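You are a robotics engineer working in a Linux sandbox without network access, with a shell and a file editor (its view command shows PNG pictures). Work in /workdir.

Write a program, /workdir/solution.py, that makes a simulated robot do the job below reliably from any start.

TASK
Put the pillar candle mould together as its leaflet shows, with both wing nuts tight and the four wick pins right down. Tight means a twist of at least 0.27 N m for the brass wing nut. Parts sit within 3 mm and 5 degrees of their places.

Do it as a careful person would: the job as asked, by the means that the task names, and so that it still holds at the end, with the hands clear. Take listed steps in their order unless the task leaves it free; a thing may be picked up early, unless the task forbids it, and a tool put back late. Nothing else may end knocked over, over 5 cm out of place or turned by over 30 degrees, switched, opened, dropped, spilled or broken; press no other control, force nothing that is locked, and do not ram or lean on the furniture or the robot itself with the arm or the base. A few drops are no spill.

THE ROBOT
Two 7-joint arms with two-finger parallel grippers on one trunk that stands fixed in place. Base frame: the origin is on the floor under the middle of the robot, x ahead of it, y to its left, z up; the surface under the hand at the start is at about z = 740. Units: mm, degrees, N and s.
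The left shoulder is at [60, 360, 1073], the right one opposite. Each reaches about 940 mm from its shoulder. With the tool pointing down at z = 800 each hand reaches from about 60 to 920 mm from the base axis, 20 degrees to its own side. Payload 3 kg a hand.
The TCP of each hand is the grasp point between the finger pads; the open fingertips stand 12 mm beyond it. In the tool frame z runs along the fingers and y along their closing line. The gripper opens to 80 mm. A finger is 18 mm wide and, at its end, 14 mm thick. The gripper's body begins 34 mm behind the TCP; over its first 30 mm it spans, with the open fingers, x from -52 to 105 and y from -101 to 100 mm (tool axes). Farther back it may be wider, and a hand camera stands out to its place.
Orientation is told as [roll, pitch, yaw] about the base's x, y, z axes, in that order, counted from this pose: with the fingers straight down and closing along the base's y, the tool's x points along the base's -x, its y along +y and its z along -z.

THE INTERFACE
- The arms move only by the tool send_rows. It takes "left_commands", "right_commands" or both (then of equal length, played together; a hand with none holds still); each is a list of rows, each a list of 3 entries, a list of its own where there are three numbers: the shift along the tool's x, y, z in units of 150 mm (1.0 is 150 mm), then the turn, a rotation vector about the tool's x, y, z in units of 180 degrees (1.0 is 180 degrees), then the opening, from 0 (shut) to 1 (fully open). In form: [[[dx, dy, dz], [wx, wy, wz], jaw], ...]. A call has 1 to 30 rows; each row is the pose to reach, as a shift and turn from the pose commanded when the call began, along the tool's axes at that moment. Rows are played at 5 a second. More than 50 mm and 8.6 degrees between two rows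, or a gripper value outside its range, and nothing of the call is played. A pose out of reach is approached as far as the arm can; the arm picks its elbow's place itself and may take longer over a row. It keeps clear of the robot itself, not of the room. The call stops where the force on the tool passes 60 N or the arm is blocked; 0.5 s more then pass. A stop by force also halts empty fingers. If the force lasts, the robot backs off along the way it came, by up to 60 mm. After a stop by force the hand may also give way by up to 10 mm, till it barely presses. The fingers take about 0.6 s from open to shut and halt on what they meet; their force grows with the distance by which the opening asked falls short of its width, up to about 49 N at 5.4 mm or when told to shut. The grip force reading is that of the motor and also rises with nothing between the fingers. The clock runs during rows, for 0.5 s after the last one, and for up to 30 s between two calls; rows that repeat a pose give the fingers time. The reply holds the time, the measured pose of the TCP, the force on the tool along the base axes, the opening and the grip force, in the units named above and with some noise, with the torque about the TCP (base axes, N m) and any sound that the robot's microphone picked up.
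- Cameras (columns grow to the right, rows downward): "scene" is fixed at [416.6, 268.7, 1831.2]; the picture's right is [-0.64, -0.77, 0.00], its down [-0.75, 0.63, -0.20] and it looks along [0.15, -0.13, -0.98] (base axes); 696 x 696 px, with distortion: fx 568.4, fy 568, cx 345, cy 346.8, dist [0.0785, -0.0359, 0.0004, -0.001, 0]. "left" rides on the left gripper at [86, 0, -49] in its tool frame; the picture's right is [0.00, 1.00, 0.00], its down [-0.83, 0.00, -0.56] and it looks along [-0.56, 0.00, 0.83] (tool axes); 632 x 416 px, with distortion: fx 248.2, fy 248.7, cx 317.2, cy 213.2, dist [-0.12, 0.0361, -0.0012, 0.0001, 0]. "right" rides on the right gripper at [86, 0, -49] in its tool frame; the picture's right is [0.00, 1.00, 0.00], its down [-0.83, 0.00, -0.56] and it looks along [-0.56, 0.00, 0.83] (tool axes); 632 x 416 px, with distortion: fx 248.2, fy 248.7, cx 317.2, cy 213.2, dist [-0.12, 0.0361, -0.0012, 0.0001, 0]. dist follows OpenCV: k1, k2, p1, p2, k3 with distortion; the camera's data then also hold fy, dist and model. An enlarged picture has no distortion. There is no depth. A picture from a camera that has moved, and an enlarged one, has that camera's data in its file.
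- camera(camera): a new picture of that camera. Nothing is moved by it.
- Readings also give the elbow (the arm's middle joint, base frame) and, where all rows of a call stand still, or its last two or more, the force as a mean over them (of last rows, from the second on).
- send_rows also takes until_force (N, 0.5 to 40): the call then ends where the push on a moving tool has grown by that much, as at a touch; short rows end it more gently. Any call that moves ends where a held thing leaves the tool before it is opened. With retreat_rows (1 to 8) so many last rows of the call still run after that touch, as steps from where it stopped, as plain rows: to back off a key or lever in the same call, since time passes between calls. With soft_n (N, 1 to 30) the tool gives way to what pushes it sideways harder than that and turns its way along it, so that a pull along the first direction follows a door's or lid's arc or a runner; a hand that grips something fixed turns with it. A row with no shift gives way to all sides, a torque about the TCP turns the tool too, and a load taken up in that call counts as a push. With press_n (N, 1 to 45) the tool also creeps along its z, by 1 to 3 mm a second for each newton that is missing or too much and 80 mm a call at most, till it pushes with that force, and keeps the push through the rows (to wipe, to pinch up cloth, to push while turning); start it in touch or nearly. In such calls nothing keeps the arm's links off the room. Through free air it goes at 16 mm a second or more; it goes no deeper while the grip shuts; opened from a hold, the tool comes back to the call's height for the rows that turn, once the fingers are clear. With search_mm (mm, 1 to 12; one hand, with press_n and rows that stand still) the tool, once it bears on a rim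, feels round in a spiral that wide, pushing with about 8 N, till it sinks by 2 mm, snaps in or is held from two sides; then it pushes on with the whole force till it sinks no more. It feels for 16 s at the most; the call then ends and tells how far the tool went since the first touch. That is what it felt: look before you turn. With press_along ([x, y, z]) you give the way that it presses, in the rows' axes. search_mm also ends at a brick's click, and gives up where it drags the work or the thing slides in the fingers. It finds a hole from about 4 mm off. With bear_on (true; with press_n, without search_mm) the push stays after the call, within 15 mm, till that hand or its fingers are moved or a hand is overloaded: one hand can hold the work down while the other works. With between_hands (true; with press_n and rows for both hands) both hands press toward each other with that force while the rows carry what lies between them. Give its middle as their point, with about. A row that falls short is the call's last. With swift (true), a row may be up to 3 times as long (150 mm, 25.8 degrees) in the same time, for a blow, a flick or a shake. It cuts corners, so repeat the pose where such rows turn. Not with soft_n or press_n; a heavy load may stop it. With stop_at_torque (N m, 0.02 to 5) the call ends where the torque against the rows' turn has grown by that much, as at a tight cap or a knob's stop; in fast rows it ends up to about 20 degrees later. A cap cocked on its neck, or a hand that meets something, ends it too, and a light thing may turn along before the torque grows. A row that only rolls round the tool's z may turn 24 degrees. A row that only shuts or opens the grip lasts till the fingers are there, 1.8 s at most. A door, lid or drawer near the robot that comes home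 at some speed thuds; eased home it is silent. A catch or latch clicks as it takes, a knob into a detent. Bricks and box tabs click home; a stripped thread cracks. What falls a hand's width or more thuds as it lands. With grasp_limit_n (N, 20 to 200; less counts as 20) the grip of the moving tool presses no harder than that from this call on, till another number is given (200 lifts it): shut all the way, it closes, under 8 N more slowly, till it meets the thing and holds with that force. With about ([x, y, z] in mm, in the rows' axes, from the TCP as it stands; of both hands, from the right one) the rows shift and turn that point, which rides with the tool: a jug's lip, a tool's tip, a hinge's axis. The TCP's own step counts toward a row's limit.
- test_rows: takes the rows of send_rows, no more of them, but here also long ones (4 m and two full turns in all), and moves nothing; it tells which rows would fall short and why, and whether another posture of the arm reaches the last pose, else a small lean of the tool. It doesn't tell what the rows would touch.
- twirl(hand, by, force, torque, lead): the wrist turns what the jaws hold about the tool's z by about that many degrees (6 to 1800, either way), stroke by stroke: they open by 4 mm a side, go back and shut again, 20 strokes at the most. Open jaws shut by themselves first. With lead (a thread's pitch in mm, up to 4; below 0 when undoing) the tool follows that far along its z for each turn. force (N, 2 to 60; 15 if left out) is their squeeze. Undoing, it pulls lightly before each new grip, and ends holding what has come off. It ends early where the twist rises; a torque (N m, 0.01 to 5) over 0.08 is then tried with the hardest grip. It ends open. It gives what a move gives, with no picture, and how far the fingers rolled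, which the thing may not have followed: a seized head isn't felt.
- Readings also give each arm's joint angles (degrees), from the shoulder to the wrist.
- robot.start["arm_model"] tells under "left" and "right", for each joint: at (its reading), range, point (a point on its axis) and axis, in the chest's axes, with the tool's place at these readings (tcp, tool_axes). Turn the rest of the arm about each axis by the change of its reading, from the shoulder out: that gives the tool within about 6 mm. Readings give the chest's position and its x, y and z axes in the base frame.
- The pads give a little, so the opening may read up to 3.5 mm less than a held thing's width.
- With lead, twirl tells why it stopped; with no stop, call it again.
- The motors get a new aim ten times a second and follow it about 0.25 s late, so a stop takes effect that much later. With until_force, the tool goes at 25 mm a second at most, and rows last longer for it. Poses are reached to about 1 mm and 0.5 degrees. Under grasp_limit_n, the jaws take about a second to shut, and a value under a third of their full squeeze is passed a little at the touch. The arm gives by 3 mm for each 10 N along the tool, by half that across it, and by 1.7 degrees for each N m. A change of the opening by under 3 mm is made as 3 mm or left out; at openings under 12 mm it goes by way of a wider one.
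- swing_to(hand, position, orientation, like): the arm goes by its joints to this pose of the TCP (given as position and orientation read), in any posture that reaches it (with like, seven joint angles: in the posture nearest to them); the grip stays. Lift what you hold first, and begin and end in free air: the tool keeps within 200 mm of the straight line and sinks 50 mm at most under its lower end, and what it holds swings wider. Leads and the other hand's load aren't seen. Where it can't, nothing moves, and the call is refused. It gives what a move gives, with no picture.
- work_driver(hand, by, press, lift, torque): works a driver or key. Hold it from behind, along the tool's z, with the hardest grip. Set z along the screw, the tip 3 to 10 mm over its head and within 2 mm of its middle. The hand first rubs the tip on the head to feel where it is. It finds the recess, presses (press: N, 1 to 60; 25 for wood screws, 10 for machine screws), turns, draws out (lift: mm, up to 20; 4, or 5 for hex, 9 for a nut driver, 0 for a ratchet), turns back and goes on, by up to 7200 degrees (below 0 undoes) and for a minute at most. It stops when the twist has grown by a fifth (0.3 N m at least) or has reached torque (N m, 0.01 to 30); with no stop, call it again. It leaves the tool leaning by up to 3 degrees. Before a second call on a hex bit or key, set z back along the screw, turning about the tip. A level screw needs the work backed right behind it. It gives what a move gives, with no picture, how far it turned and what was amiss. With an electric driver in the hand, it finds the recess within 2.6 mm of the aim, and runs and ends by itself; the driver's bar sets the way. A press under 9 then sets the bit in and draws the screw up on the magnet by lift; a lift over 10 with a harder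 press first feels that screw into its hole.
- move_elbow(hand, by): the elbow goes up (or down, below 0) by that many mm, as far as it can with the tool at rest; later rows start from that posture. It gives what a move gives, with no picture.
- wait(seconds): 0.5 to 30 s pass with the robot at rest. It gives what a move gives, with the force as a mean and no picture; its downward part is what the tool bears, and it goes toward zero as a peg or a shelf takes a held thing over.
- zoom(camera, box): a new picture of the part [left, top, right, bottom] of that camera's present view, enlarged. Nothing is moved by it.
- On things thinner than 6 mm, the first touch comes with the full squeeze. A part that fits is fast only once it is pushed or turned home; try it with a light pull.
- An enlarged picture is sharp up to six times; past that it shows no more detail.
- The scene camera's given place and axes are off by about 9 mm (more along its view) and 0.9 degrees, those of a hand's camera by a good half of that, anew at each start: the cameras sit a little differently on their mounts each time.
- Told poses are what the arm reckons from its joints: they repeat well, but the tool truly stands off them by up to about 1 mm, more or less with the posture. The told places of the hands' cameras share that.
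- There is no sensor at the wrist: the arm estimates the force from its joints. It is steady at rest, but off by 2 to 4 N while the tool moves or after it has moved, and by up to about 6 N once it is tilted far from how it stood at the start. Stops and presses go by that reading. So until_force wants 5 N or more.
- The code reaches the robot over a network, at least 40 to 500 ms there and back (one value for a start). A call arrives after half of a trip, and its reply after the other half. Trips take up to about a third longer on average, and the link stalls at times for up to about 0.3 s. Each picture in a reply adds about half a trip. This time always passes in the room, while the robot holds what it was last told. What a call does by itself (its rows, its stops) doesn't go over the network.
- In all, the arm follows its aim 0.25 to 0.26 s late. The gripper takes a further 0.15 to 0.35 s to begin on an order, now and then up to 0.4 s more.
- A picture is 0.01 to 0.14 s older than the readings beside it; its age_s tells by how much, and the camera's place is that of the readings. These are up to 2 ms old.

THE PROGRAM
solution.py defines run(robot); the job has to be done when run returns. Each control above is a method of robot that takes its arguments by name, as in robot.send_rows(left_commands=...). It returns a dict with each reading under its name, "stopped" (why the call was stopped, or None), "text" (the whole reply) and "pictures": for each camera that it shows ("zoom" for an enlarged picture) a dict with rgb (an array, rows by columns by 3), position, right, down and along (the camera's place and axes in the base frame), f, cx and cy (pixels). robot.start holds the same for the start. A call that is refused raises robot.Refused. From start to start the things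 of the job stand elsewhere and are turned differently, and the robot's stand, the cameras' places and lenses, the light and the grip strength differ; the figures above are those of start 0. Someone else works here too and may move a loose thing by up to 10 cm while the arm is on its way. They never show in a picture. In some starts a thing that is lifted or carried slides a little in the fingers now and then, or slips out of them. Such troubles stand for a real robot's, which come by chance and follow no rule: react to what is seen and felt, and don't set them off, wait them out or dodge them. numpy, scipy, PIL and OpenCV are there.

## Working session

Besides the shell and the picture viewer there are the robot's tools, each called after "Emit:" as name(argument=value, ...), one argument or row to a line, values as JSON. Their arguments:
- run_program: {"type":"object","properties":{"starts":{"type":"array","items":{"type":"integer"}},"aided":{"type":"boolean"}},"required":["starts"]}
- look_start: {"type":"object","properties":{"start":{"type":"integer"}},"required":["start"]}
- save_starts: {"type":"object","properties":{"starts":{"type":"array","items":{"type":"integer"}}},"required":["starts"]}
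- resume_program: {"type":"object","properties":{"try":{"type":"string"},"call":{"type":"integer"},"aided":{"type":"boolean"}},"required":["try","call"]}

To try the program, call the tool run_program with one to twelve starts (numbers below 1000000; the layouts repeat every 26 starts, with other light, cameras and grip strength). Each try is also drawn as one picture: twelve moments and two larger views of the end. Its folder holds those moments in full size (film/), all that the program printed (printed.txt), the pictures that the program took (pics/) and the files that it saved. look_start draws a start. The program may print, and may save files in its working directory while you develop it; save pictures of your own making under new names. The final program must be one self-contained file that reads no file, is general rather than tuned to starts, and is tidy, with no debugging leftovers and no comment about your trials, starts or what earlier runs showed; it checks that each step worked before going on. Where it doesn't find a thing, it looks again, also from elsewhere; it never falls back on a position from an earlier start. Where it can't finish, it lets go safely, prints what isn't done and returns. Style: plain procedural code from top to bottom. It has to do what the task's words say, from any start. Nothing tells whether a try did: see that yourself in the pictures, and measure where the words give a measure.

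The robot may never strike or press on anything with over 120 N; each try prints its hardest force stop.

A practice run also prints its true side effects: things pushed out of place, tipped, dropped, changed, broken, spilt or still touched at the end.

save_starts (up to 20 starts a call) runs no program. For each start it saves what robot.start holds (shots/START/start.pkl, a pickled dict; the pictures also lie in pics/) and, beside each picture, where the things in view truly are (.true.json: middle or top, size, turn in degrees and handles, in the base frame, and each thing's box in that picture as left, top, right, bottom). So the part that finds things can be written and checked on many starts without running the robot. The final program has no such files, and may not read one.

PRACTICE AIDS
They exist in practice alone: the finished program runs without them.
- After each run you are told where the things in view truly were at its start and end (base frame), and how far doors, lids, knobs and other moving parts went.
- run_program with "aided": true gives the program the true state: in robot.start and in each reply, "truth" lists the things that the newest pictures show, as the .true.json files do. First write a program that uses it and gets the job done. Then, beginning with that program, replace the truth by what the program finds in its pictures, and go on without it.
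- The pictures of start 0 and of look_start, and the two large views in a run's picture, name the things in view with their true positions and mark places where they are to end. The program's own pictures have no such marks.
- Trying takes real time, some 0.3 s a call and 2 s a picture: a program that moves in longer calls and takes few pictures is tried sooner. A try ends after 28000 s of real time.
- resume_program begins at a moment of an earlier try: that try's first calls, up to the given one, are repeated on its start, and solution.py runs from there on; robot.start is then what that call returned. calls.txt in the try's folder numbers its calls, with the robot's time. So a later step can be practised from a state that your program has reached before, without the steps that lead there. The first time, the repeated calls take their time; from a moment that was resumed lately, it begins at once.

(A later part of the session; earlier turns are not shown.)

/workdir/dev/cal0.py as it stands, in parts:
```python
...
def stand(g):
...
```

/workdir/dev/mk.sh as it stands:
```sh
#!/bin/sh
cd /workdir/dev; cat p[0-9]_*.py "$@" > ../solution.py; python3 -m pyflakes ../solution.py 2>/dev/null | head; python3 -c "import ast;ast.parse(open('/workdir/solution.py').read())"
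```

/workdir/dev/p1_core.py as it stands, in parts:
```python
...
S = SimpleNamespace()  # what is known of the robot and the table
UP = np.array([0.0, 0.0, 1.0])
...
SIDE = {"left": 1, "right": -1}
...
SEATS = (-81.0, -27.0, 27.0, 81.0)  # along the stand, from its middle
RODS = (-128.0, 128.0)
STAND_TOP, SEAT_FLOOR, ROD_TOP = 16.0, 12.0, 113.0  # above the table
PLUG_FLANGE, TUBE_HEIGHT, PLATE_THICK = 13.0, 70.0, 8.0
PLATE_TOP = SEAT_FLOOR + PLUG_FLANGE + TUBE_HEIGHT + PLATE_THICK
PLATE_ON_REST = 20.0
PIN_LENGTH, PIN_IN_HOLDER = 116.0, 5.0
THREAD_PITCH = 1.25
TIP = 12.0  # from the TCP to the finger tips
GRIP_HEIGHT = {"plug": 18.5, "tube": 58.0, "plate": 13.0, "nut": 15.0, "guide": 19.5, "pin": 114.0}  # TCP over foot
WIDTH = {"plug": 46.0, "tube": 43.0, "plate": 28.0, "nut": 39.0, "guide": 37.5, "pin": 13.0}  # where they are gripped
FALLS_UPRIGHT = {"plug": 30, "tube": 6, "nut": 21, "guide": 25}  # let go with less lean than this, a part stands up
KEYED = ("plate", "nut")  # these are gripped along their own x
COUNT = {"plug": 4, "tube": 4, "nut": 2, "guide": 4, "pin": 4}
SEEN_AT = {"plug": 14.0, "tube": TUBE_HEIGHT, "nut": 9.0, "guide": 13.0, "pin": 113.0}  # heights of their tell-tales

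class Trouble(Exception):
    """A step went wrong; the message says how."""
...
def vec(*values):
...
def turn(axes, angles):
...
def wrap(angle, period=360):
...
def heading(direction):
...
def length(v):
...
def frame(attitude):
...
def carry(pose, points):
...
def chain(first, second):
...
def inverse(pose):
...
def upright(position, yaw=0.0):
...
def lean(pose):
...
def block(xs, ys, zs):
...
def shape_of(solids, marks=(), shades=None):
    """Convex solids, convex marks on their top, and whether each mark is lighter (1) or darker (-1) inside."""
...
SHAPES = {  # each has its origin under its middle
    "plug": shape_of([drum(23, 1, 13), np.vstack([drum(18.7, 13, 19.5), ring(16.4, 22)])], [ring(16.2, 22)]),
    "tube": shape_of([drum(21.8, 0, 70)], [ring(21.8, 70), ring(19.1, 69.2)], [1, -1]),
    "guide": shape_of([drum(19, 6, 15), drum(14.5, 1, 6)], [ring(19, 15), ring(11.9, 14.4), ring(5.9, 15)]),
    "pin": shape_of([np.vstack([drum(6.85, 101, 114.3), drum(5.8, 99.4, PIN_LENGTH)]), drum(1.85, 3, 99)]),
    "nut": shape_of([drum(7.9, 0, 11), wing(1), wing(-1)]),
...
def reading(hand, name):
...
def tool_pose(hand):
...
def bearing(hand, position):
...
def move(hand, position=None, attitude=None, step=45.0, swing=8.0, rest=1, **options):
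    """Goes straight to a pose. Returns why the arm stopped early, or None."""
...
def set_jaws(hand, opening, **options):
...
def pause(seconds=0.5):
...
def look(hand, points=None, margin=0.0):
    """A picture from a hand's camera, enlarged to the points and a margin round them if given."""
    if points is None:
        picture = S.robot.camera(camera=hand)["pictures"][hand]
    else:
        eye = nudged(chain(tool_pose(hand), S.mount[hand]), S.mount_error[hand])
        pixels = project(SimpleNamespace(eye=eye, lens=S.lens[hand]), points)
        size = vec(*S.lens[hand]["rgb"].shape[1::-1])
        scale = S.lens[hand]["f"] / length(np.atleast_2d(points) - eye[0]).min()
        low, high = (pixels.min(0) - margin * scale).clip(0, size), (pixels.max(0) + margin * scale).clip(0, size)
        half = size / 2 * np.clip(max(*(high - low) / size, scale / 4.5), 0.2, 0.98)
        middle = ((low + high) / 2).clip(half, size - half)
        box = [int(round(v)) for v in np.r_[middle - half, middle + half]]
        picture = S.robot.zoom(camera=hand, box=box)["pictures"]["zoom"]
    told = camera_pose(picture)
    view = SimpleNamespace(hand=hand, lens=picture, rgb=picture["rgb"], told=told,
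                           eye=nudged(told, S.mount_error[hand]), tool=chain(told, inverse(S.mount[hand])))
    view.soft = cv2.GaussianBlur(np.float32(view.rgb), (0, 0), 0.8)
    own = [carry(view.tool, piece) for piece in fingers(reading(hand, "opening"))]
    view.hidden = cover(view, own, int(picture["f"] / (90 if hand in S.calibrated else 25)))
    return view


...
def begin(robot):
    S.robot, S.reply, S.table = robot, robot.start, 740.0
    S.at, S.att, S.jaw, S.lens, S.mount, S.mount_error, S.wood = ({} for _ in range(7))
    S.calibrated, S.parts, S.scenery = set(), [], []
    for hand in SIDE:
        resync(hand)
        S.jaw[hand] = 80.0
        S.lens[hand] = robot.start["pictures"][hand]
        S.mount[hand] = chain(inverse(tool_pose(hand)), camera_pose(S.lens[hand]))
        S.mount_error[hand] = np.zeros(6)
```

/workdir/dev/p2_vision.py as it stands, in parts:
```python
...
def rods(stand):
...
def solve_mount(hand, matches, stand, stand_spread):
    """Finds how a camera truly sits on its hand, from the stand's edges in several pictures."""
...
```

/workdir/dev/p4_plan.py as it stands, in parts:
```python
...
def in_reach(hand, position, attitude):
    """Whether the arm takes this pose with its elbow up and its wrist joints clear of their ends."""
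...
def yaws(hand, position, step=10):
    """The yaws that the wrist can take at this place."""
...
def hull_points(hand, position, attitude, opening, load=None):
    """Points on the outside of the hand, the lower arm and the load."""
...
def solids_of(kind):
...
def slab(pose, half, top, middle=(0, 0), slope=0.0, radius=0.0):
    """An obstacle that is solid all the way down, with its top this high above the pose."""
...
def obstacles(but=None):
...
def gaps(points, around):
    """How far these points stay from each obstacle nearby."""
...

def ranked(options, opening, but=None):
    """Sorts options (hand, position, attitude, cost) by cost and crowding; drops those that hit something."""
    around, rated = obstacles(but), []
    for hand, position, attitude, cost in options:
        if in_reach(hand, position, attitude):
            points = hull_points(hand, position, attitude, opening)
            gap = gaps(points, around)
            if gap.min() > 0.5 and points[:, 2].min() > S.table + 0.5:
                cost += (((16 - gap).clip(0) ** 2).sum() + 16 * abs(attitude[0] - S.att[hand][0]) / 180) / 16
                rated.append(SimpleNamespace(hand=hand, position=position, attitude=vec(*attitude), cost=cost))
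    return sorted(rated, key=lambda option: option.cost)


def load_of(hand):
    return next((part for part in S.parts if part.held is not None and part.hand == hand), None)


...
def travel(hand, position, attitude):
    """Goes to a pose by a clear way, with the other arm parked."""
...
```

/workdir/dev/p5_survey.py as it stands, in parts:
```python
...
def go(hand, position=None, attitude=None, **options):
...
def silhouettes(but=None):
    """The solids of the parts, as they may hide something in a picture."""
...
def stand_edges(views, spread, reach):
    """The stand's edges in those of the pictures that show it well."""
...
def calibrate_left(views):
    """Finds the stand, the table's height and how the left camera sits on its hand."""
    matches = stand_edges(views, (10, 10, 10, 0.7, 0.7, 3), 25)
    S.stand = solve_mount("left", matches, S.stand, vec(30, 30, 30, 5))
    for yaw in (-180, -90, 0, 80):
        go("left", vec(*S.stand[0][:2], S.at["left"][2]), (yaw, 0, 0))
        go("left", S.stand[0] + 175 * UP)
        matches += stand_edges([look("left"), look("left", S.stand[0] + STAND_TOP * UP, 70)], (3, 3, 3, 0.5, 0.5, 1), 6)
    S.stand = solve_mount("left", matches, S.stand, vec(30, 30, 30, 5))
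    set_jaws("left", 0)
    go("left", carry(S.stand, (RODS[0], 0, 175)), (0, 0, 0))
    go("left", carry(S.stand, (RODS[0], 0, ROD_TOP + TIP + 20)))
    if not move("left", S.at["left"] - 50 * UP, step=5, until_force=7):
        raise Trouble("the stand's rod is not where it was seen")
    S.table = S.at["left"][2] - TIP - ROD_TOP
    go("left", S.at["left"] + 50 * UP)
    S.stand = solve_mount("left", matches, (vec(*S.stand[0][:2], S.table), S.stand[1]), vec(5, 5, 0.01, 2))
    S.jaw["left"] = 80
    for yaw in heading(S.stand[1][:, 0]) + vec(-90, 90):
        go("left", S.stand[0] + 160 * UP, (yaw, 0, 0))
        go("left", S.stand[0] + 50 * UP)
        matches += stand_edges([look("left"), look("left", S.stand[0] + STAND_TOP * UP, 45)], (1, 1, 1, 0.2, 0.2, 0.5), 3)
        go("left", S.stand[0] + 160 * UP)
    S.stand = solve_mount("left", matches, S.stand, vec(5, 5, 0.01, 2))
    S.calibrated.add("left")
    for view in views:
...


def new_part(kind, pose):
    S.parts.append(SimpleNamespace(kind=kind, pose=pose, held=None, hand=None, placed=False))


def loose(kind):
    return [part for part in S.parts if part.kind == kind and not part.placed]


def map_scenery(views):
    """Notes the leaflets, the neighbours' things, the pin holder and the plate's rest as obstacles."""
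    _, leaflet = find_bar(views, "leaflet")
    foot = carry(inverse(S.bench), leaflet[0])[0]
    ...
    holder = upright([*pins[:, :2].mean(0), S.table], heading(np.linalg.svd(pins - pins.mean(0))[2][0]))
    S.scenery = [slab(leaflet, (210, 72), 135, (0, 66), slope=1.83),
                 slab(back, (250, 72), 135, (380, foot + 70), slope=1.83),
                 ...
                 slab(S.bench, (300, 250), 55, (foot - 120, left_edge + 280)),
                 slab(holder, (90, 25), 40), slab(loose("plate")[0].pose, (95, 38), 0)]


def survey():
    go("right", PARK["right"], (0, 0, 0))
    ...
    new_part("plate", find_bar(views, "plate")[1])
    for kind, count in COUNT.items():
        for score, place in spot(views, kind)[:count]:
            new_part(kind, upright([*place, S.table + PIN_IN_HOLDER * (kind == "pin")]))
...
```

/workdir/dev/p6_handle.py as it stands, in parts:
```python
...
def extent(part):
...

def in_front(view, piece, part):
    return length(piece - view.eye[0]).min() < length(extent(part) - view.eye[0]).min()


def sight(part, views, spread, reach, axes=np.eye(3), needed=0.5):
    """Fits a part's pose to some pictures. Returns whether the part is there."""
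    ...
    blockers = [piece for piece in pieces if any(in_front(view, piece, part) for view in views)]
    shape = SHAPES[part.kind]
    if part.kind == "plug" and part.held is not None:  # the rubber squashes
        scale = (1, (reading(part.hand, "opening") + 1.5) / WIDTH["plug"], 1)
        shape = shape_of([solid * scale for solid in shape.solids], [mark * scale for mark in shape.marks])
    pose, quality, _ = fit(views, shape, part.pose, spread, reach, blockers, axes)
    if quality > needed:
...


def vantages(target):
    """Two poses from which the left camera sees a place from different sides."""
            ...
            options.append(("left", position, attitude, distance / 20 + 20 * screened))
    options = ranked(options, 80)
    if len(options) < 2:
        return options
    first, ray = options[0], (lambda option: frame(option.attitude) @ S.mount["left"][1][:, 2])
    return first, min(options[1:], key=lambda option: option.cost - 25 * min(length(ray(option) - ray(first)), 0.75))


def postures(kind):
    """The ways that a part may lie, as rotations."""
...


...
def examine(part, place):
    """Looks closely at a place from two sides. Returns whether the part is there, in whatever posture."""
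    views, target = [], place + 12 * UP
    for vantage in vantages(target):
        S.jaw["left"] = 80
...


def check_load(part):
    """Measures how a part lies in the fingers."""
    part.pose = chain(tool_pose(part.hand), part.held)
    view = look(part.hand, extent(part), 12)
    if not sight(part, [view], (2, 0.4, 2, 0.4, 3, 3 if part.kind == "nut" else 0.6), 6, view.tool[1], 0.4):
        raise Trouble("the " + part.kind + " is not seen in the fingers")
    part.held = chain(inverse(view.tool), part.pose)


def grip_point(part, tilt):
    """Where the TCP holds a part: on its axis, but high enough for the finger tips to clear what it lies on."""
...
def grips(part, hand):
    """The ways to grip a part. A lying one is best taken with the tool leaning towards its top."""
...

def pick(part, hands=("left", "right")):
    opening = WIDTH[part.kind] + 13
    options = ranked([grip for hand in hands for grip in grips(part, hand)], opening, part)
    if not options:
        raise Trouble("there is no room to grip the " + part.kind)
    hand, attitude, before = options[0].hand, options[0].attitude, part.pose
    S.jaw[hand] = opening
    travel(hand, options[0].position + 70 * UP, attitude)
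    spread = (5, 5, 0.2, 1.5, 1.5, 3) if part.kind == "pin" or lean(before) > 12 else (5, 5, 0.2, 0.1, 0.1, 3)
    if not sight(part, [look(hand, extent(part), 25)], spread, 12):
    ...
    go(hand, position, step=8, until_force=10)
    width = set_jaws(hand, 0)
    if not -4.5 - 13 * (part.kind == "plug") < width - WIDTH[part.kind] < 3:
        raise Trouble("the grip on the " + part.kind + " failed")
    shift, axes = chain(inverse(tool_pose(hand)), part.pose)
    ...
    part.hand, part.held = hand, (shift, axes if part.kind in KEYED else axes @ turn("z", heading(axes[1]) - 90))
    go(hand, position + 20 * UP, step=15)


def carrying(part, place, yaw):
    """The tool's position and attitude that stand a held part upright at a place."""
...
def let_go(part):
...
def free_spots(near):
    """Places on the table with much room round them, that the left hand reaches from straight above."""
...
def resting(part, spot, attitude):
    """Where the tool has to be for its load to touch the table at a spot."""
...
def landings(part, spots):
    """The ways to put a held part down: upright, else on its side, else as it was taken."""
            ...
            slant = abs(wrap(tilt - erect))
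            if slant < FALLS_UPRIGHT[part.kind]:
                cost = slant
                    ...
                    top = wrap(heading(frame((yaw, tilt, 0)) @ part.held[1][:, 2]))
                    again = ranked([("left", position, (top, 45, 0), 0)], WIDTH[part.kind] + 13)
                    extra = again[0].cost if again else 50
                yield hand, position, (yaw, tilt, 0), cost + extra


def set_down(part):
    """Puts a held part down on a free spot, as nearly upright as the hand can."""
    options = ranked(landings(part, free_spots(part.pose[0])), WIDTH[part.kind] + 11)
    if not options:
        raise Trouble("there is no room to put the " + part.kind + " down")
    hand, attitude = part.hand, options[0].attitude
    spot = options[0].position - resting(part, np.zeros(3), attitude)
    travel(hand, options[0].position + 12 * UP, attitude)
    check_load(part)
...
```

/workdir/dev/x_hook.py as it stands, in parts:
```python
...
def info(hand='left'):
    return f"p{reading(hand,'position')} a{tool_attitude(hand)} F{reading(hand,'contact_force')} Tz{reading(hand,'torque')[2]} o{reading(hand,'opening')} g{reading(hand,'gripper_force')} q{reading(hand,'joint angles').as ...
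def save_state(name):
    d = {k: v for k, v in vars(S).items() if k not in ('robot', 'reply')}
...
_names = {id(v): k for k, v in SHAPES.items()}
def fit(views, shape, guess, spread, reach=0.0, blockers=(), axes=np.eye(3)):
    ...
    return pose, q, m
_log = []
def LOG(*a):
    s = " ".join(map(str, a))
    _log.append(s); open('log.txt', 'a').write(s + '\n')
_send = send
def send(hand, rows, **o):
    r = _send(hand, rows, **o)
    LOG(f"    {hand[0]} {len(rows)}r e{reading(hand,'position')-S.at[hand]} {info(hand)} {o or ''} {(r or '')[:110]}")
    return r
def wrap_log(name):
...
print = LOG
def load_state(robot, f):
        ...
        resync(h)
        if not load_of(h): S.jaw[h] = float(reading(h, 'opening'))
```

View /workdir/dev/m.png

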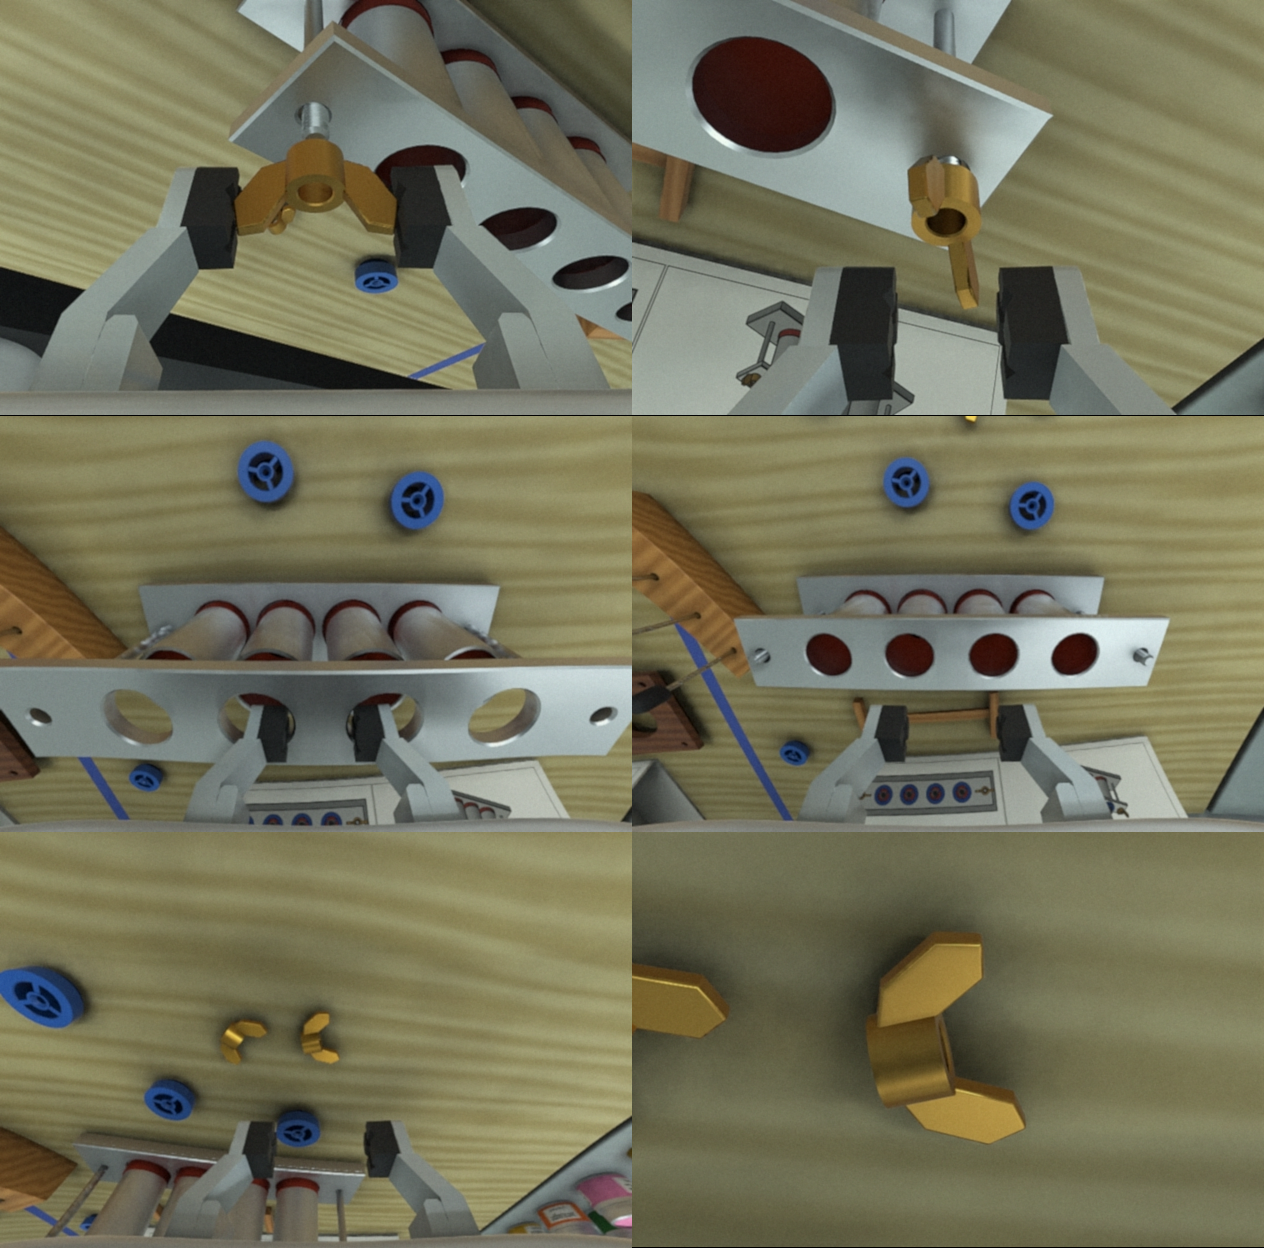

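```bash
cd /workdir/dev && python3 - <<'E'
import re
def sub(f, a, b):
    s=open(f).read(); assert s.count(a)==1, (f,a,s.count(a)); open(f,'w').write(s.replace(a,b))
sub('p1_core.py','''COUNT = {"plug": 4, "tube": 4, "nut": 2, "guide": 4, "pin": 4}
''','''PLACES = {"plug": SEATS, "tube": SEATS, "plate": (0.0,), "nut": RODS, "guide": SEATS, "pin": SEATS}  # the leaflet's order
HOME = {"plug": 12.0, "tube": 25.0, "plate": 95.0, "nut": 103.0, "guide": 97.0, "pin": 12.6}  # foot over table, in place
ENTRY = {"plug": 4.0, "tube": 9.0, "plate": 18.0, "nut": 10.0, "guide": 6.0, "pin": 99.4}  # how far each part goes in
''')
sub('p1_core.py','''STAND_TOP, SEAT_FLOOR, ROD_TOP = 16.0, 12.0, 113.0  # above the table
PLUG_FLANGE, TUBE_HEIGHT, PLATE_THICK = 13.0, 70.0, 8.0
PLATE_TOP = SEAT_FLOOR + PLUG_FLANGE + TUBE_HEIGHT + PLATE_THICK
PLATE_ON_REST = 20.0
''','''STAND_TOP, ROD_TOP, PLATE_ON_REST = 16.0, 113.0, 20.0  # above the table
TUBE_HEIGHT, PLATE_THICK = 70.0, 8.0
''')
sub('p1_core.py','THREAD_PITCH = 1.25\n','THREAD_PITCH = 1.25\nTIGHT = 0.42  # N m, with a margin for the error of the reading\n')
sub('p5_survey.py','''    S.parts.append(SimpleNamespace(kind=kind, pose=pose, held=None, hand=None, placed=False))
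''','''    """held is the pose in the tool's frame, seat the place in the mould, sure whether the pose can be trusted."""
    S.parts.append(SimpleNamespace(kind=kind, pose=pose, held=None, hand=None, seat=None, done=False, sure=kind != "nut"))
''')
sub('p5_survey.py','part.kind == kind and not part.placed]','part.kind == kind and part.seat is None]')
sub('p5_survey.py','''slab(holder, (90, 25), 40), slab(loose("plate")[0].pose, (95, 38), 0)]''','''slab(holder, (90, 25), 40), slab(rest, (95, 38), -7), *(slab(rest, (22, 38), 0, (x, 0)) for x in (-73, 73))]''')
sub('p5_survey.py','''    S.scenery = [slab(leaflet''','''    rest = loose("plate")[0].pose
    S.scenery = [slab(leaflet''')
sub('p5_survey.py','''    for kind, count in COUNT.items():
        for score, place in spot(views, kind)[:count]:''','''    for kind in SEEN_AT:
        for score, place in spot(views, kind)[:len(PLACES[kind])]:''')
sub('p5_survey.py','''    map_scenery(views)
''','''    map_scenery(views)
    calibrate_right()
''') if False else None
s=open('p5_survey.py').read()
s=s.rstrip('\n')+'\n    calibrate_right()\n'
s=s.replace('''def new_part(kind''','''def calibrate_right():
    target, views = carry(S.stand, (SEATS[-1], 0, 40)), []
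    for vantage in vantages("right", target):
        travel("right", vantage.position, vantage.attitude)
        views += [look("right"), look("right", target, 80)]
    matches = stand_edges(views, (10, 10, 10, 0.7, 0.7, 1), 20)
    if matches:
        solve_mount("right", matches, S.stand, np.full(4, 0.01))
        S.calibrated.add("right")


def new_part(kind''')
open('p5_survey.py','w').write(s)

s=open('p6_handle.py').read()
a=s.index('def vantages'); b=s.index('def postures')
van=s[a:b]; s=s[:a]+s[b:]
van=van.replace('def vantages(target)','def vantages(hand, target)').replace('"left"','hand').replace("the left camera","a hand's camera")
open('p4_plan.py','a').write('\n\n'+van.rstrip('\n')+'\n')
open('p6_handle.py','w').write(s)
sub('p6_handle.py','''    return length(piece - view.eye[0]).min() < length(extent(part) - view.eye[0]).min()
''','''    points = extent(part)
    return piece[:, 2].max() > points[:, 2].max() - 8 and length(piece - view.eye[0]).min() < length(points - view.eye[0]).min()


def visible_shape(part):
    """A part's shape, less what is sunk in the mould, and squashed if it is rubber in a grip."""
    shape, scale, floor = SHAPES[part.kind], 1, vec(-np.inf, -np.inf, 0)
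    if part.kind == "plug" and part.held is not None:
        scale = (1, (reading(part.hand, "opening") + 1.5) / WIDTH["plug"], 1)
    if part.kind in ("plug", "guide", "pin") and part.seat is not None:
        floor[2] = S.table + HOME[part.kind] + ENTRY[part.kind] - part.pose[0][2]
    return shape_of([np.maximum(solid * scale, floor) for solid in shape.solids],
                    [mark * scale for mark in shape.marks], shape.shades)
''')
sub('p6_handle.py','''    shape = SHAPES[part.kind]
    if part.kind == "plug" and part.held is not None:  # the rubber squashes
        scale = (1, (reading(part.hand, "opening") + 1.5) / WIDTH["plug"], 1)
        shape = shape_of([solid * scale for solid in shape.solids], [mark * scale for mark in shape.marks])
    pose, quality, _ = fit(views, shape, part.pose''','''    pose, quality, _ = fit(views, visible_shape(part), part.pose''')
sub('p6_handle.py','in vantages(target):','in vantages("left", target):')
sub('p6_handle.py','''    part.pose = chain(tool_pose(part.hand), part.held)
    view = look(part.hand, extent(part), 12)
    if not sight(part, [view], (2, 0.4, 2, 0.4, 3, 3 if part.kind == "nut" else 0.6), 6, view.tool[1], 0.4):
        raise Trouble("the " + part.kind + " is not seen in the fingers")
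    part.held = chain(inverse(view.tool), part.pose)
''','''    part.pose = chain(tool_pose(part.hand), part.held)
    view = look(part.hand, extent(part), 12)
    spread = (2, 0.4, 2, 0.4, 3, 3 if part.kind == "nut" else 0.6)
    if not (gripped(part, part.hand) and sight(part, [view], spread, 6, view.tool[1], 0.4)):
        raise Trouble("the " + part.kind + " is not seen in the fingers")
    shift, axes = chain(inverse(view.tool), part.pose)
    part.held = shift - part.depth_error, axes
''')
sub('p6_handle.py','''def check_load(part):''','''def gripped(part, hand):
    return -4.5 - 13 * (part.kind == "plug") < reading(hand, "opening") - WIDTH[part.kind] < 3


def check_load(part):''')
sub('p6_handle.py','''    width = set_jaws(hand, 0)
    if not -4.5 - 13 * (part.kind == "plug") < width - WIDTH[part.kind] < 3:
''','''    set_jaws(hand, 0)
    if not gripped(part, hand):
''')
sub('p6_handle.py','''    go(hand, position + 20 * UP, step=15)
''','''    part.depth_error, ray = 0, shift - S.mount[hand][0]
    check_load(part)  # a picture tells distance poorly, so later ones are compared with this one
    part.depth_error = ray * ray.dot(part.held[0] - shift) / ray.dot(ray)
    part.held = part.held[0] - part.depth_error, part.held[1]
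''')
sub('p6_handle.py','''def pick(part, hands=("left", "right")):
    opening = WIDTH[part.kind] + 13
    options = ranked([grip for hand in hands for grip in grips(part, hand)], opening, part)
    if not options:
        raise Trouble("there is no room to grip the " + part.kind)
    hand, attitude, before = options[0].hand, options[0].attitude, part.pose
    S.jaw[hand] = opening
    travel(hand, options[0].position + 70 * UP, attitude)
''','''def best_grip(part):
    return cheapest([grip for hand in SIDE for grip in grips(part, hand)], WIDTH[part.kind] + 13, part)


def pick(part):
    grip = best_grip(part)
    if not grip:
        raise Trouble("there is no room to grip the " + part.kind)
    hand, attitude, before = grip.hand, grip.attitude, part.pose
    S.jaw[hand] = WIDTH[part.kind] + 13
    travel(hand, grip.position + 70 * UP, attitude)
''')
sub('p6_handle.py','''                    again = ranked([("left", position, (top, 45, 0), 0)], WIDTH[part.kind] + 13)
                    extra = again[0].cost if again else 50''','''                    again = cheapest([("left", position, (top, 45, 0), 0)], WIDTH[part.kind] + 13)
                    extra = again.cost if again else 50''')
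sub('p6_handle.py','''    options = ranked(landings(part, free_spots(part.pose[0])), WIDTH[part.kind] + 11)
    if not options:
        raise Trouble("there is no room to put the " + part.kind + " down")
    hand, attitude = part.hand, options[0].attitude
    spot = options[0].position - resting(part, np.zeros(3), attitude)
    travel(hand, options[0].position + 12 * UP, attitude)''','''    landing = cheapest(landings(part, free_spots(part.pose[0])), WIDTH[part.kind] + 11)
    if not landing:
        raise Trouble("there is no room to put the " + part.kind + " down")
    hand, attitude = part.hand, landing.attitude
    spot = landing.position - resting(part, np.zeros(3), attitude)
    travel(hand, landing.position + 12 * UP, attitude)''')
sub('p6_handle.py','if slant < FALLS_UPRIGHT[part.kind]:','if slant < FALLS_UPRIGHT.get(part.kind, 0):')
sub('p1_core.py','"tube": 6, "nut": 21,','"tube": 6, "plate": 15, "nut": 21,')
s=open('p4_plan.py').read()
a=s.index('def ranked'); b=s.index('def load_of')
s=s[:a]+'''def cheapest(options, opening, but=None):
    """The best of some options (hand, position, attitude, cost), counting crowding; None if all hit something."""
    around, best = obstacles(but), None
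    options = [(*way, cost + abs(way[2][0] - S.att[way[0]][0]) / 180 + S.dice.uniform(0, 5 * S.setbacks))
               for *way, cost in options]
    for hand, position, attitude, cost in sorted(options, key=lambda option: option[3]):
        if best and cost >= best.cost:
            break
        if in_reach(hand, position, attitude):
            points = hull_points(hand, position, attitude, opening)
            gap = gaps(points, around)
            cost += ((16 - gap).clip(0) ** 2).sum() / 16
            if gap.min() > 0.5 and points[:, 2].min() > S.table + 0.5 and not (best and cost >= best.cost):
                best = SimpleNamespace(hand=hand, position=position, attitude=vec(*attitude), cost=cost)
    return best


'''+s[b:]
s=s.replace('''    options = ranked(options, 80)
    if len(options) < 2:
        return options
    first, ray = options[0], (lambda option: frame(option.attitude) @ S.mount[hand][1][:, 2])
    return first, min(options[1:], key=lambda option: option.cost - 25 * min(length(ray(option) - ray(first)), 0.75))
''','''    first = cheapest(options, 80)
    if not first:
        return []
    apart = [min(length((frame(option[2]) - frame(first.attitude)) @ S.mount[hand][1][:, 2]), 0.75) for option in options]
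    return first, cheapest([(*way, cost - 25 * angle) for (*way, cost), angle in zip(options, apart)], 80)
''')
open('p4_plan.py','w').write(s)
sub('p1_core.py','''    S.calibrated, S.parts, S.scenery = set(), [], []
''','''    S.calibrated, S.parts, S.scenery = set(), [], []
    S.setbacks, S.dice = 0, np.random.default_rng(0)  # after setbacks other ways get a chance
''')
E
cat > p7_build.py <<'E'


# ---------------------------------------------------------------- putting parts in their places

def occupant(kind, seat):
    return next((part for part in S.parts if part.kind == kind and part.seat == seat), None)


def home(kind, seat):
    """Where a part's foot belongs: centred on what receives it."""
    centre = carry(occupant("plate", 0).pose if kind == "guide" else S.stand, (seat, 0, 0))
    if kind in ("tube", "pin"):
        centre = occupant("plug" if kind == "tube" else "guide", seat).pose[0]
    return vec(*centre[:2], S.table + HOME[kind])


def seen_in_place(part, views=None):
    place = home(part.kind, part.seat)
    part.pose = upright(place, heading((part.pose if part.kind == "nut" else S.stand)[1][:, 0]))
    views = views or [look(part.hand, extent(part), 15)]
    return sight(part, views, (1.5, 1.5, 0.3, 0.7, 0.7, 3), 3) and length(part.pose[0] - place) < 2.8 and lean(part.pose) < 4


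def look_at_mould():
    """Pictures of the mould from both its long sides. Notes where it stands now."""
    views, across = [], heading(S.stand[1][:, 0]) + vec(-90, 90)
    S.jaw["left"] = 80
    for yaw in sorted(across, key=lambda angle: abs(angle - S.att["left"][0])):
        travel("left", S.stand[0] + 190 * UP, (yaw, 0, 0))
        views.append(look("left", carry(S.stand, block((-150, 150), (-40, 40), (0, ROD_TOP))), 10))
    for reach in (12, 0):
        pose, quality, _ = fit(views, SHAPES["stand"], S.stand, (4, 4, 0.05, 0.02, 0.02, 2), reach, rods(S.stand) + silhouettes())
        if quality < 0.45:
            raise Trouble("the stand is not where it was")
        for part in S.parts:
            if part.seat is not None:
                part.pose = chain(pose, chain(inverse(S.stand), part.pose))
        S.stand = pose
    return views


def best_seating(part, seat):
    """The best way to hold a part in its place, or None if this grip does not allow any."""
    kind, hand, place = part.kind, part.hand, home(part.kind, seat)
    choices = {"plate": heading(S.stand[1][:, 0]) + vec(-90, 90), "nut": [bearing(hand, place) + 70]}
    ways = [carrying(part, place + (1 + 20 * (kind == "pin")) * UP, yaw) for yaw in choices.get(kind, yaws(hand, place, 6))]
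    if kind not in ("plate", "pin") and (hand == "right" or abs(ways[0][1][1]) > 23):
        return None
    return cheapest([(hand, *way, 0) for way in ways], WIDTH[kind] + 11)


def fetch(part, seat):
    """Takes a part up so that it can go into its place, by way of a free spot if need be. Returns the yaw for it."""
    for _ in range(5):
        pick(part)
        seating = best_seating(part, seat)
        if seating:
            return seating.attitude[0]
        set_down(part)
        if lean(part.pose) < 6:
            part.pose = upright([*part.pose[0][:2], S.table], heading(part.pose[1][:, 0]))
        elif not examine(part, vec(*middle_of(part)[:2], S.table)):
            raise Trouble("the " + part.kind + " did not stay where it was put")
    raise Trouble("no grip on the " + part.kind + " suits its place")


def start_thread(nut, place, yaw):
    """Gives a held nut its first turn on the rod and pulls lightly. Returns whether the thread has taken."""
    for angle in (60, 120, 180, 240):
        go("left", *carrying(nut, place - (0.5 + THREAD_PITCH * angle / 360) * UP, yaw - angle), rest=0)
    pause()
    low = reading("left", "position")
    go("left", low + 2.5 * UP, rest=3)
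    print("PULL", reading("left", "position") - low, reading("left", "contact_force"))
    taken = reading("left", "position")[2] - low[2] < 9
    go("left", low)
    return taken


def insert(part, seat, yaw):
    """Lowers a held part into its place, feeling for it, and lets go."""
    kind, hand, place = part.kind, part.hand, home(part.kind, seat)
    short = {"nut": 8.5, "pin": 22}.get(kind, 0)  # these go the rest of the way later
    position, attitude = carrying(part, place, yaw)
    travel(hand, position + (ENTRY[kind] + 12) * UP, attitude)
    for offset in ((0, 0), (0, 0), (1.4, 0), (-1.4, 0), (0, 1.2), (0, -1.2), (2.8, 0), (-2.8, 0)):
        check_load(part)
        if kind == "plate":
            yaw += wrap(heading(S.stand[1][:, 0]) - heading(frame(carrying(part, place, yaw)[1]) @ part.held[1][:, 0]), 180)
        target = place + turn("z", yaw)[:, :2] @ offset
        position, attitude = carrying(part, target, yaw)
        go(hand, position + (ENTRY[kind] + 4) * UP, attitude)
        move(hand, position + (short - 5) * UP, step=5 if kind == "pin" else 2.5, until_force=8)
        rest = reading(hand, "position")[2] - position[2]
        print("REST", kind, rest - short, reading(hand, "contact_force"))
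        if not gripped(part, hand):
            raise Trouble("the " + part.kind + " left the fingers")
        if rest < short + (2.2 if kind == "plug" else 3) and (kind != "nut" or start_thread(part, target + short * UP, yaw)):
            part.seat = seat
            return let_go(part)
        go(hand, position + (ENTRY[kind] + 8) * UP, step=10)
    raise Trouble("the " + kind + " does not go into its place")


def twist():
    pause(1)
    return reading("left", "torque")[2]


def turn_nut(end, swing):
    """Turns the fingers clockwise to that yaw, or until the nut is tight. Returns whether it is."""
    idle = twist() if swing < 10 else None
    while S.att["left"][0] > end + 2 and move("left", None, (end, 0, 0), swing=swing, stop_at_torque=0.45 if idle is None else 0.3):
        if idle is None:
            return False
        for _ in range(8):
            go("left", None, S.att["left"] - (2.5, 0, 0))
            held = twist() - idle
            print("TWIST", held, S.att["left"], S.reply.get("sound"))
            if held > TIGHT:
                return True
            if held < 0.12:
                break
        else:
            raise Trouble("the stand turns with the nut")
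    return False


def screw_down(nut):
    """Runs a nut down and tightens it, half a turn at a time, with the fingers between its wings."""
    place = home("nut", nut.seat)
    end = bearing("left", place) - 150
    S.jaw["left"] = 20
    travel("left", vec(*place[:2], nut.pose[0][2] + 40), (end, 0, 0))
    for _ in range(26):
        nut.pose = upright([*place[:2], nut.pose[0][2]], heading(nut.pose[1][:, 0]))
        if not sight(nut, [look("left", extent(nut), 10)], (0.6, 0.6, 2, 0.3, 0.3, 10), 3):
            raise Trouble("the nut is not seen on its rod")
        foot, wings = nut.pose[0][2], heading(nut.pose[1][:, 0])
        print("NUT", nut.pose[0] - place, wings)
        go("left", None, (end + 60 + (wings - end - 80) % 180, 0, 0), swing=23)
        go("left", vec(*place[:2], foot + 15), step=5, until_force=10)
        tight = turn_nut(end, 23 if foot > place[2] + 1.5 else 4)
        yaw = S.att["left"][0]
        nut.pose = upright([*place[:2], max(foot - THREAD_PITCH / 2, place[2])], yaw + WING_PLAY)
        go("left", None, (yaw + 8, 0, 0), rest=0)
        go("left", vec(*place[:2], foot + 40))
        if tight:
            return
    raise Trouble("the nut does not come tight")


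def press_down(pin):
    """Presses a pin's knob with the shut fingers until it lies on its guide."""
    top = home("pin", pin.seat) + (PIN_LENGTH + TIP) * UP
    way = cheapest([(hand, top, (yaw, 0, 0), 9 * (hand != pin.hand)) for hand in SIDE for yaw in yaws(hand, top)], 0, pin)
    if not way:
        raise Trouble("there is no room to press the pin down")
    pin.hand, S.jaw[way.hand] = way.hand, 0
    travel(way.hand, top + 45 * UP, way.attitude)
    set_jaws(way.hand, 0)
    for force in (10, 25, 40):
        touched = move(way.hand, top - (5 + force / 2.5) * UP, step=4 if force == 10 else 2, until_force=force)
        rest = reading(way.hand, "position")[2] - top[2]
        print("PRESS", rest, reading(way.hand, "contact_force"), S.reply.get("sound"))
        go(way.hand, top + (max(rest, 0) + 3) * UP)
        if rest < 1.2:
            break
    S.jaw[way.hand] = 40
    go(way.hand, top + 45 * UP)
    if not touched or abs(rest) > 2:
        raise Trouble("the pin does not go right down")


def fit_part(kind, seat):
    """Fills one place of the mould and checks it."""
    part = occupant(kind, seat)
    if not part:
        part = min(loose(kind), key=lambda candidate: getattr(best_grip(candidate), "cost", np.inf))
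        part.sure = False
        insert(part, seat, fetch(part, seat))
    views = None
    if kind == "nut":
        screw_down(part)
        views = look_at_mould()
        if not seen_in_place(occupant("plate", 0), views):
            raise Trouble("the plate is out of its place")
    if kind == "pin":
        press_down(part)
    if not seen_in_place(part, views):
        raise Trouble("the " + kind + " is not seen in its place")
    part.done = part.sure = True
E
python3 - <<'E'
def sub(f, a, b):
    s=open(f).read(); assert s.count(a)==1, (f,a,s.count(a)); open(f,'w').write(s.replace(a,b))
sub('/workdir/dev/p1_core.py','THREAD_PITCH = 1.25\n','THREAD_PITCH = 1.25\nWING_PLAY = 39.0  # how far fingers set squarely between the wings of a nut turn before they touch\n')
sub('/workdir/dev/p6_handle.py','''def in_front(''','''def middle_of(part):
    """The middle of a part, or of a pin's knob."""
    return carry(part.pose, solids_of("pin")[0]).mean(0) if part.kind == "pin" else extent(part).mean(0)


def in_front(''')
sub('/workdir/dev/x_hook.py','''        if not load_of(h): S.jaw[h] = float(reading(h, 'opening'))''','''        if not load_of(h): S.jaw[h] = float(reading(h, 'opening'))
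    if not hasattr(S, 'dice'):
        S.setbacks, S.dice = 0, np.random.default_rng(0)
        for p in S.parts:
            p.done, p.sure, p.depth_error = p.placed, True, 0
            x = carry(inverse(S.stand), p.pose[0])
            p.seat = min(PLACES[p.kind], key=lambda s: abs(s - x[0])) if p.placed or p.pose[0][2] > S.table + 90 else None''')
sub('/workdir/dev/x_hook.py','''t{S.reply['clock']}"
def save''','''t{S.reply['clock']} T{time.time()-_t0:.0f} c{time.process_time():.0f}"
_t0 = time.time()
def save''')
sub('/workdir/dev/x_hook.py','{(r or \'\')[:110]}','{(r or \'\')[:75]} {S.reply.get(\'sound\') or \'\'}')
sub('/workdir/dev/x_hook.py','''_log = []
''','''_log = []
_vs = visible_shape
def visible_shape(part):
    s = _vs(part); _names[id(s)] = part.kind; return s
''')
E
cat > sub.py <<'E'
def sub(f, a, b):
    f='/workdir/dev/'+f; s=open(f).read(); assert s.count(a)==1, (f,a,s.count(a)); open(f,'w').write(s.replace(a,b))
def setdef(f, name, text):
    import re
    f='/workdir/dev/'+f; s=open(f).read(); a=s.index('\ndef '+name+'(')+1
    m=re.search(r'\n\n\n', s[a:]); b=a+m.start() if m else len(s.rstrip('\n'))
    open(f,'w').write(s[:a]+text.strip('\n')+s[b:] if text else s[:a]+s[b+3:])
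E
cat > x_run.py <<'E'


def run(robot):
    load_state(robot, '034_start0/tight')
    for n in 'pick set_down insert screw_down press_down look_at_mould examine'.split(): wrap_log(n)
    print([(p.kind, p.seat) for p in S.parts])
    global TIGHT
    TIGHT = 0.9
    try:
        fit_part('nut', RODS[0])
    except Trouble as t:
        print('TROUBLE', t); go('left', None, S.att['left'] + (8, 0, 0)); go('left', S.at['left'] + 40 * UP)
        v = look_at_mould(); seen_in_place(occupant("plate", 0), v)
    save_state('nut')
    fit_part('guide', SEATS[0]); fit_part('guide', SEATS[1])
    save_state('guides')
    pin = min(loose('pin'), key=lambda c: getattr(best_grip(c), "cost", np.inf))
    yaw = fetch(pin, SEATS[0])
    position, attitude = carrying(pin, home('pin', SEATS[0]), yaw)
    for h in (60, 30, 12, 4):
        travel('left', position + (99.4 + h) * UP, attitude) if h == 60 else go('left', position + (99.4 + h) * UP)
        check_load(pin); look('left', pin.pose[0][None], 25)
    save_state('pin')
    insert(pin, SEATS[0], yaw); look('left')
    fit_part('pin', SEATS[0])
    fit_part('pin', SEATS[1])
E
./mk.sh x_hook.py x_run.py; tail -3 ../runs/034_start0/calls.txt
```

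```text
377 610.4 s wait
378 611.6 s send_rows
379 611.9 s zoom
```

Emit:
resume_program(
  try="034_start0",
  call=379,
)

```text
start 0: the program ran to its end; ended at 744 s after 102 calls; force stops 0; side effects: none; picture: runs/035_start0/film.png
truly, at the start (base frame, mm): mould stand middle [670.0, 136.0, 796.0], turned -99.0 degrees; red tip plug middle [702.0, 510.0, 751.0], turned -131.0 degrees; mould tube middle [612.0, 506.0, 775.0], turned 60.0 degrees; blue pin guide middle [836.0, -110.0, 747.0], turned 60.0 degrees; wick pin middle [545.0, -138.0, 803.0], turned -65.0 degrees; red tip plug middle [764.0, 389.0, 751.0], turned 11.0 degrees; mould tube middle [509.0, 323.0, 775.0], turned 128.0 degrees; blue pin guide middle [551.0, 118.0, 747.0], turned 159.0 degrees; wick pin middle [583.0, -120.0, 803.0], turned -65.0 degrees; red tip plug middle [680.0, 358.0, 751.0], turned 70.0 degrees; mould tube middle [398.0, 386.0, 775.0], turned -179.0 degrees; blue pin guide middle [461.0, 66.0, 747.0], turned -54.0 degrees; wick pin middle [623.0, -100.0, 803.0], turned -65.0 degrees; red tip plug middle [842.0, 418.0, 751.0], turned -108.0 degrees; mould tube middle [907.0, 491.0, 775.0], turned 88.0 degrees; blue pin guide middle [586.0, 221.0, 747.0], turned 168.0 degrees
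truly, at the end (base frame, mm): mould stand middle [670.0, 136.0, 796.0], turned -99.0 degrees; red tip plug middle [657.0, 57.0, 763.0], turned 44.0 degrees; mould tube middle [667.0, 110.0, 800.0], turned 63.0 degrees; blue pin guide middle [836.0, -110.0, 747.0], turned 60.0 degrees; wick pin middle [545.0, -138.0, 803.0], turned -65.0 degrees; red tip plug middle [675.0, 163.0, 763.0], turned 21.0 degrees; mould tube middle [631.0, 321.0, 761.0], turned 89.0 degrees; blue pin guide middle [551.0, 118.0, 747.0], turned 159.0 degrees; wick pin middle [583.0, -120.0, 803.0], turned -65.0 degrees; red tip plug middle [683.0, 216.0, 763.0], turned -41.0 degrees; mould tube middle [675.0, 164.0, 800.0], turned -178.0 degrees; blue pin guide middle [676.0, 164.0, 845.0], turned -59.0 degrees; wick pin middle [676.0, 164.0, 811.0], turned -72.0 degrees; red tip plug middle [666.0, 110.0, 763.0], turned -107.0 degrees; mould tube middle [683.0, 216.0, 800.0], turned 127.0 degrees; blue pin guide middle [684.0, 217.0, 845.0], turned 107.0 degrees
```

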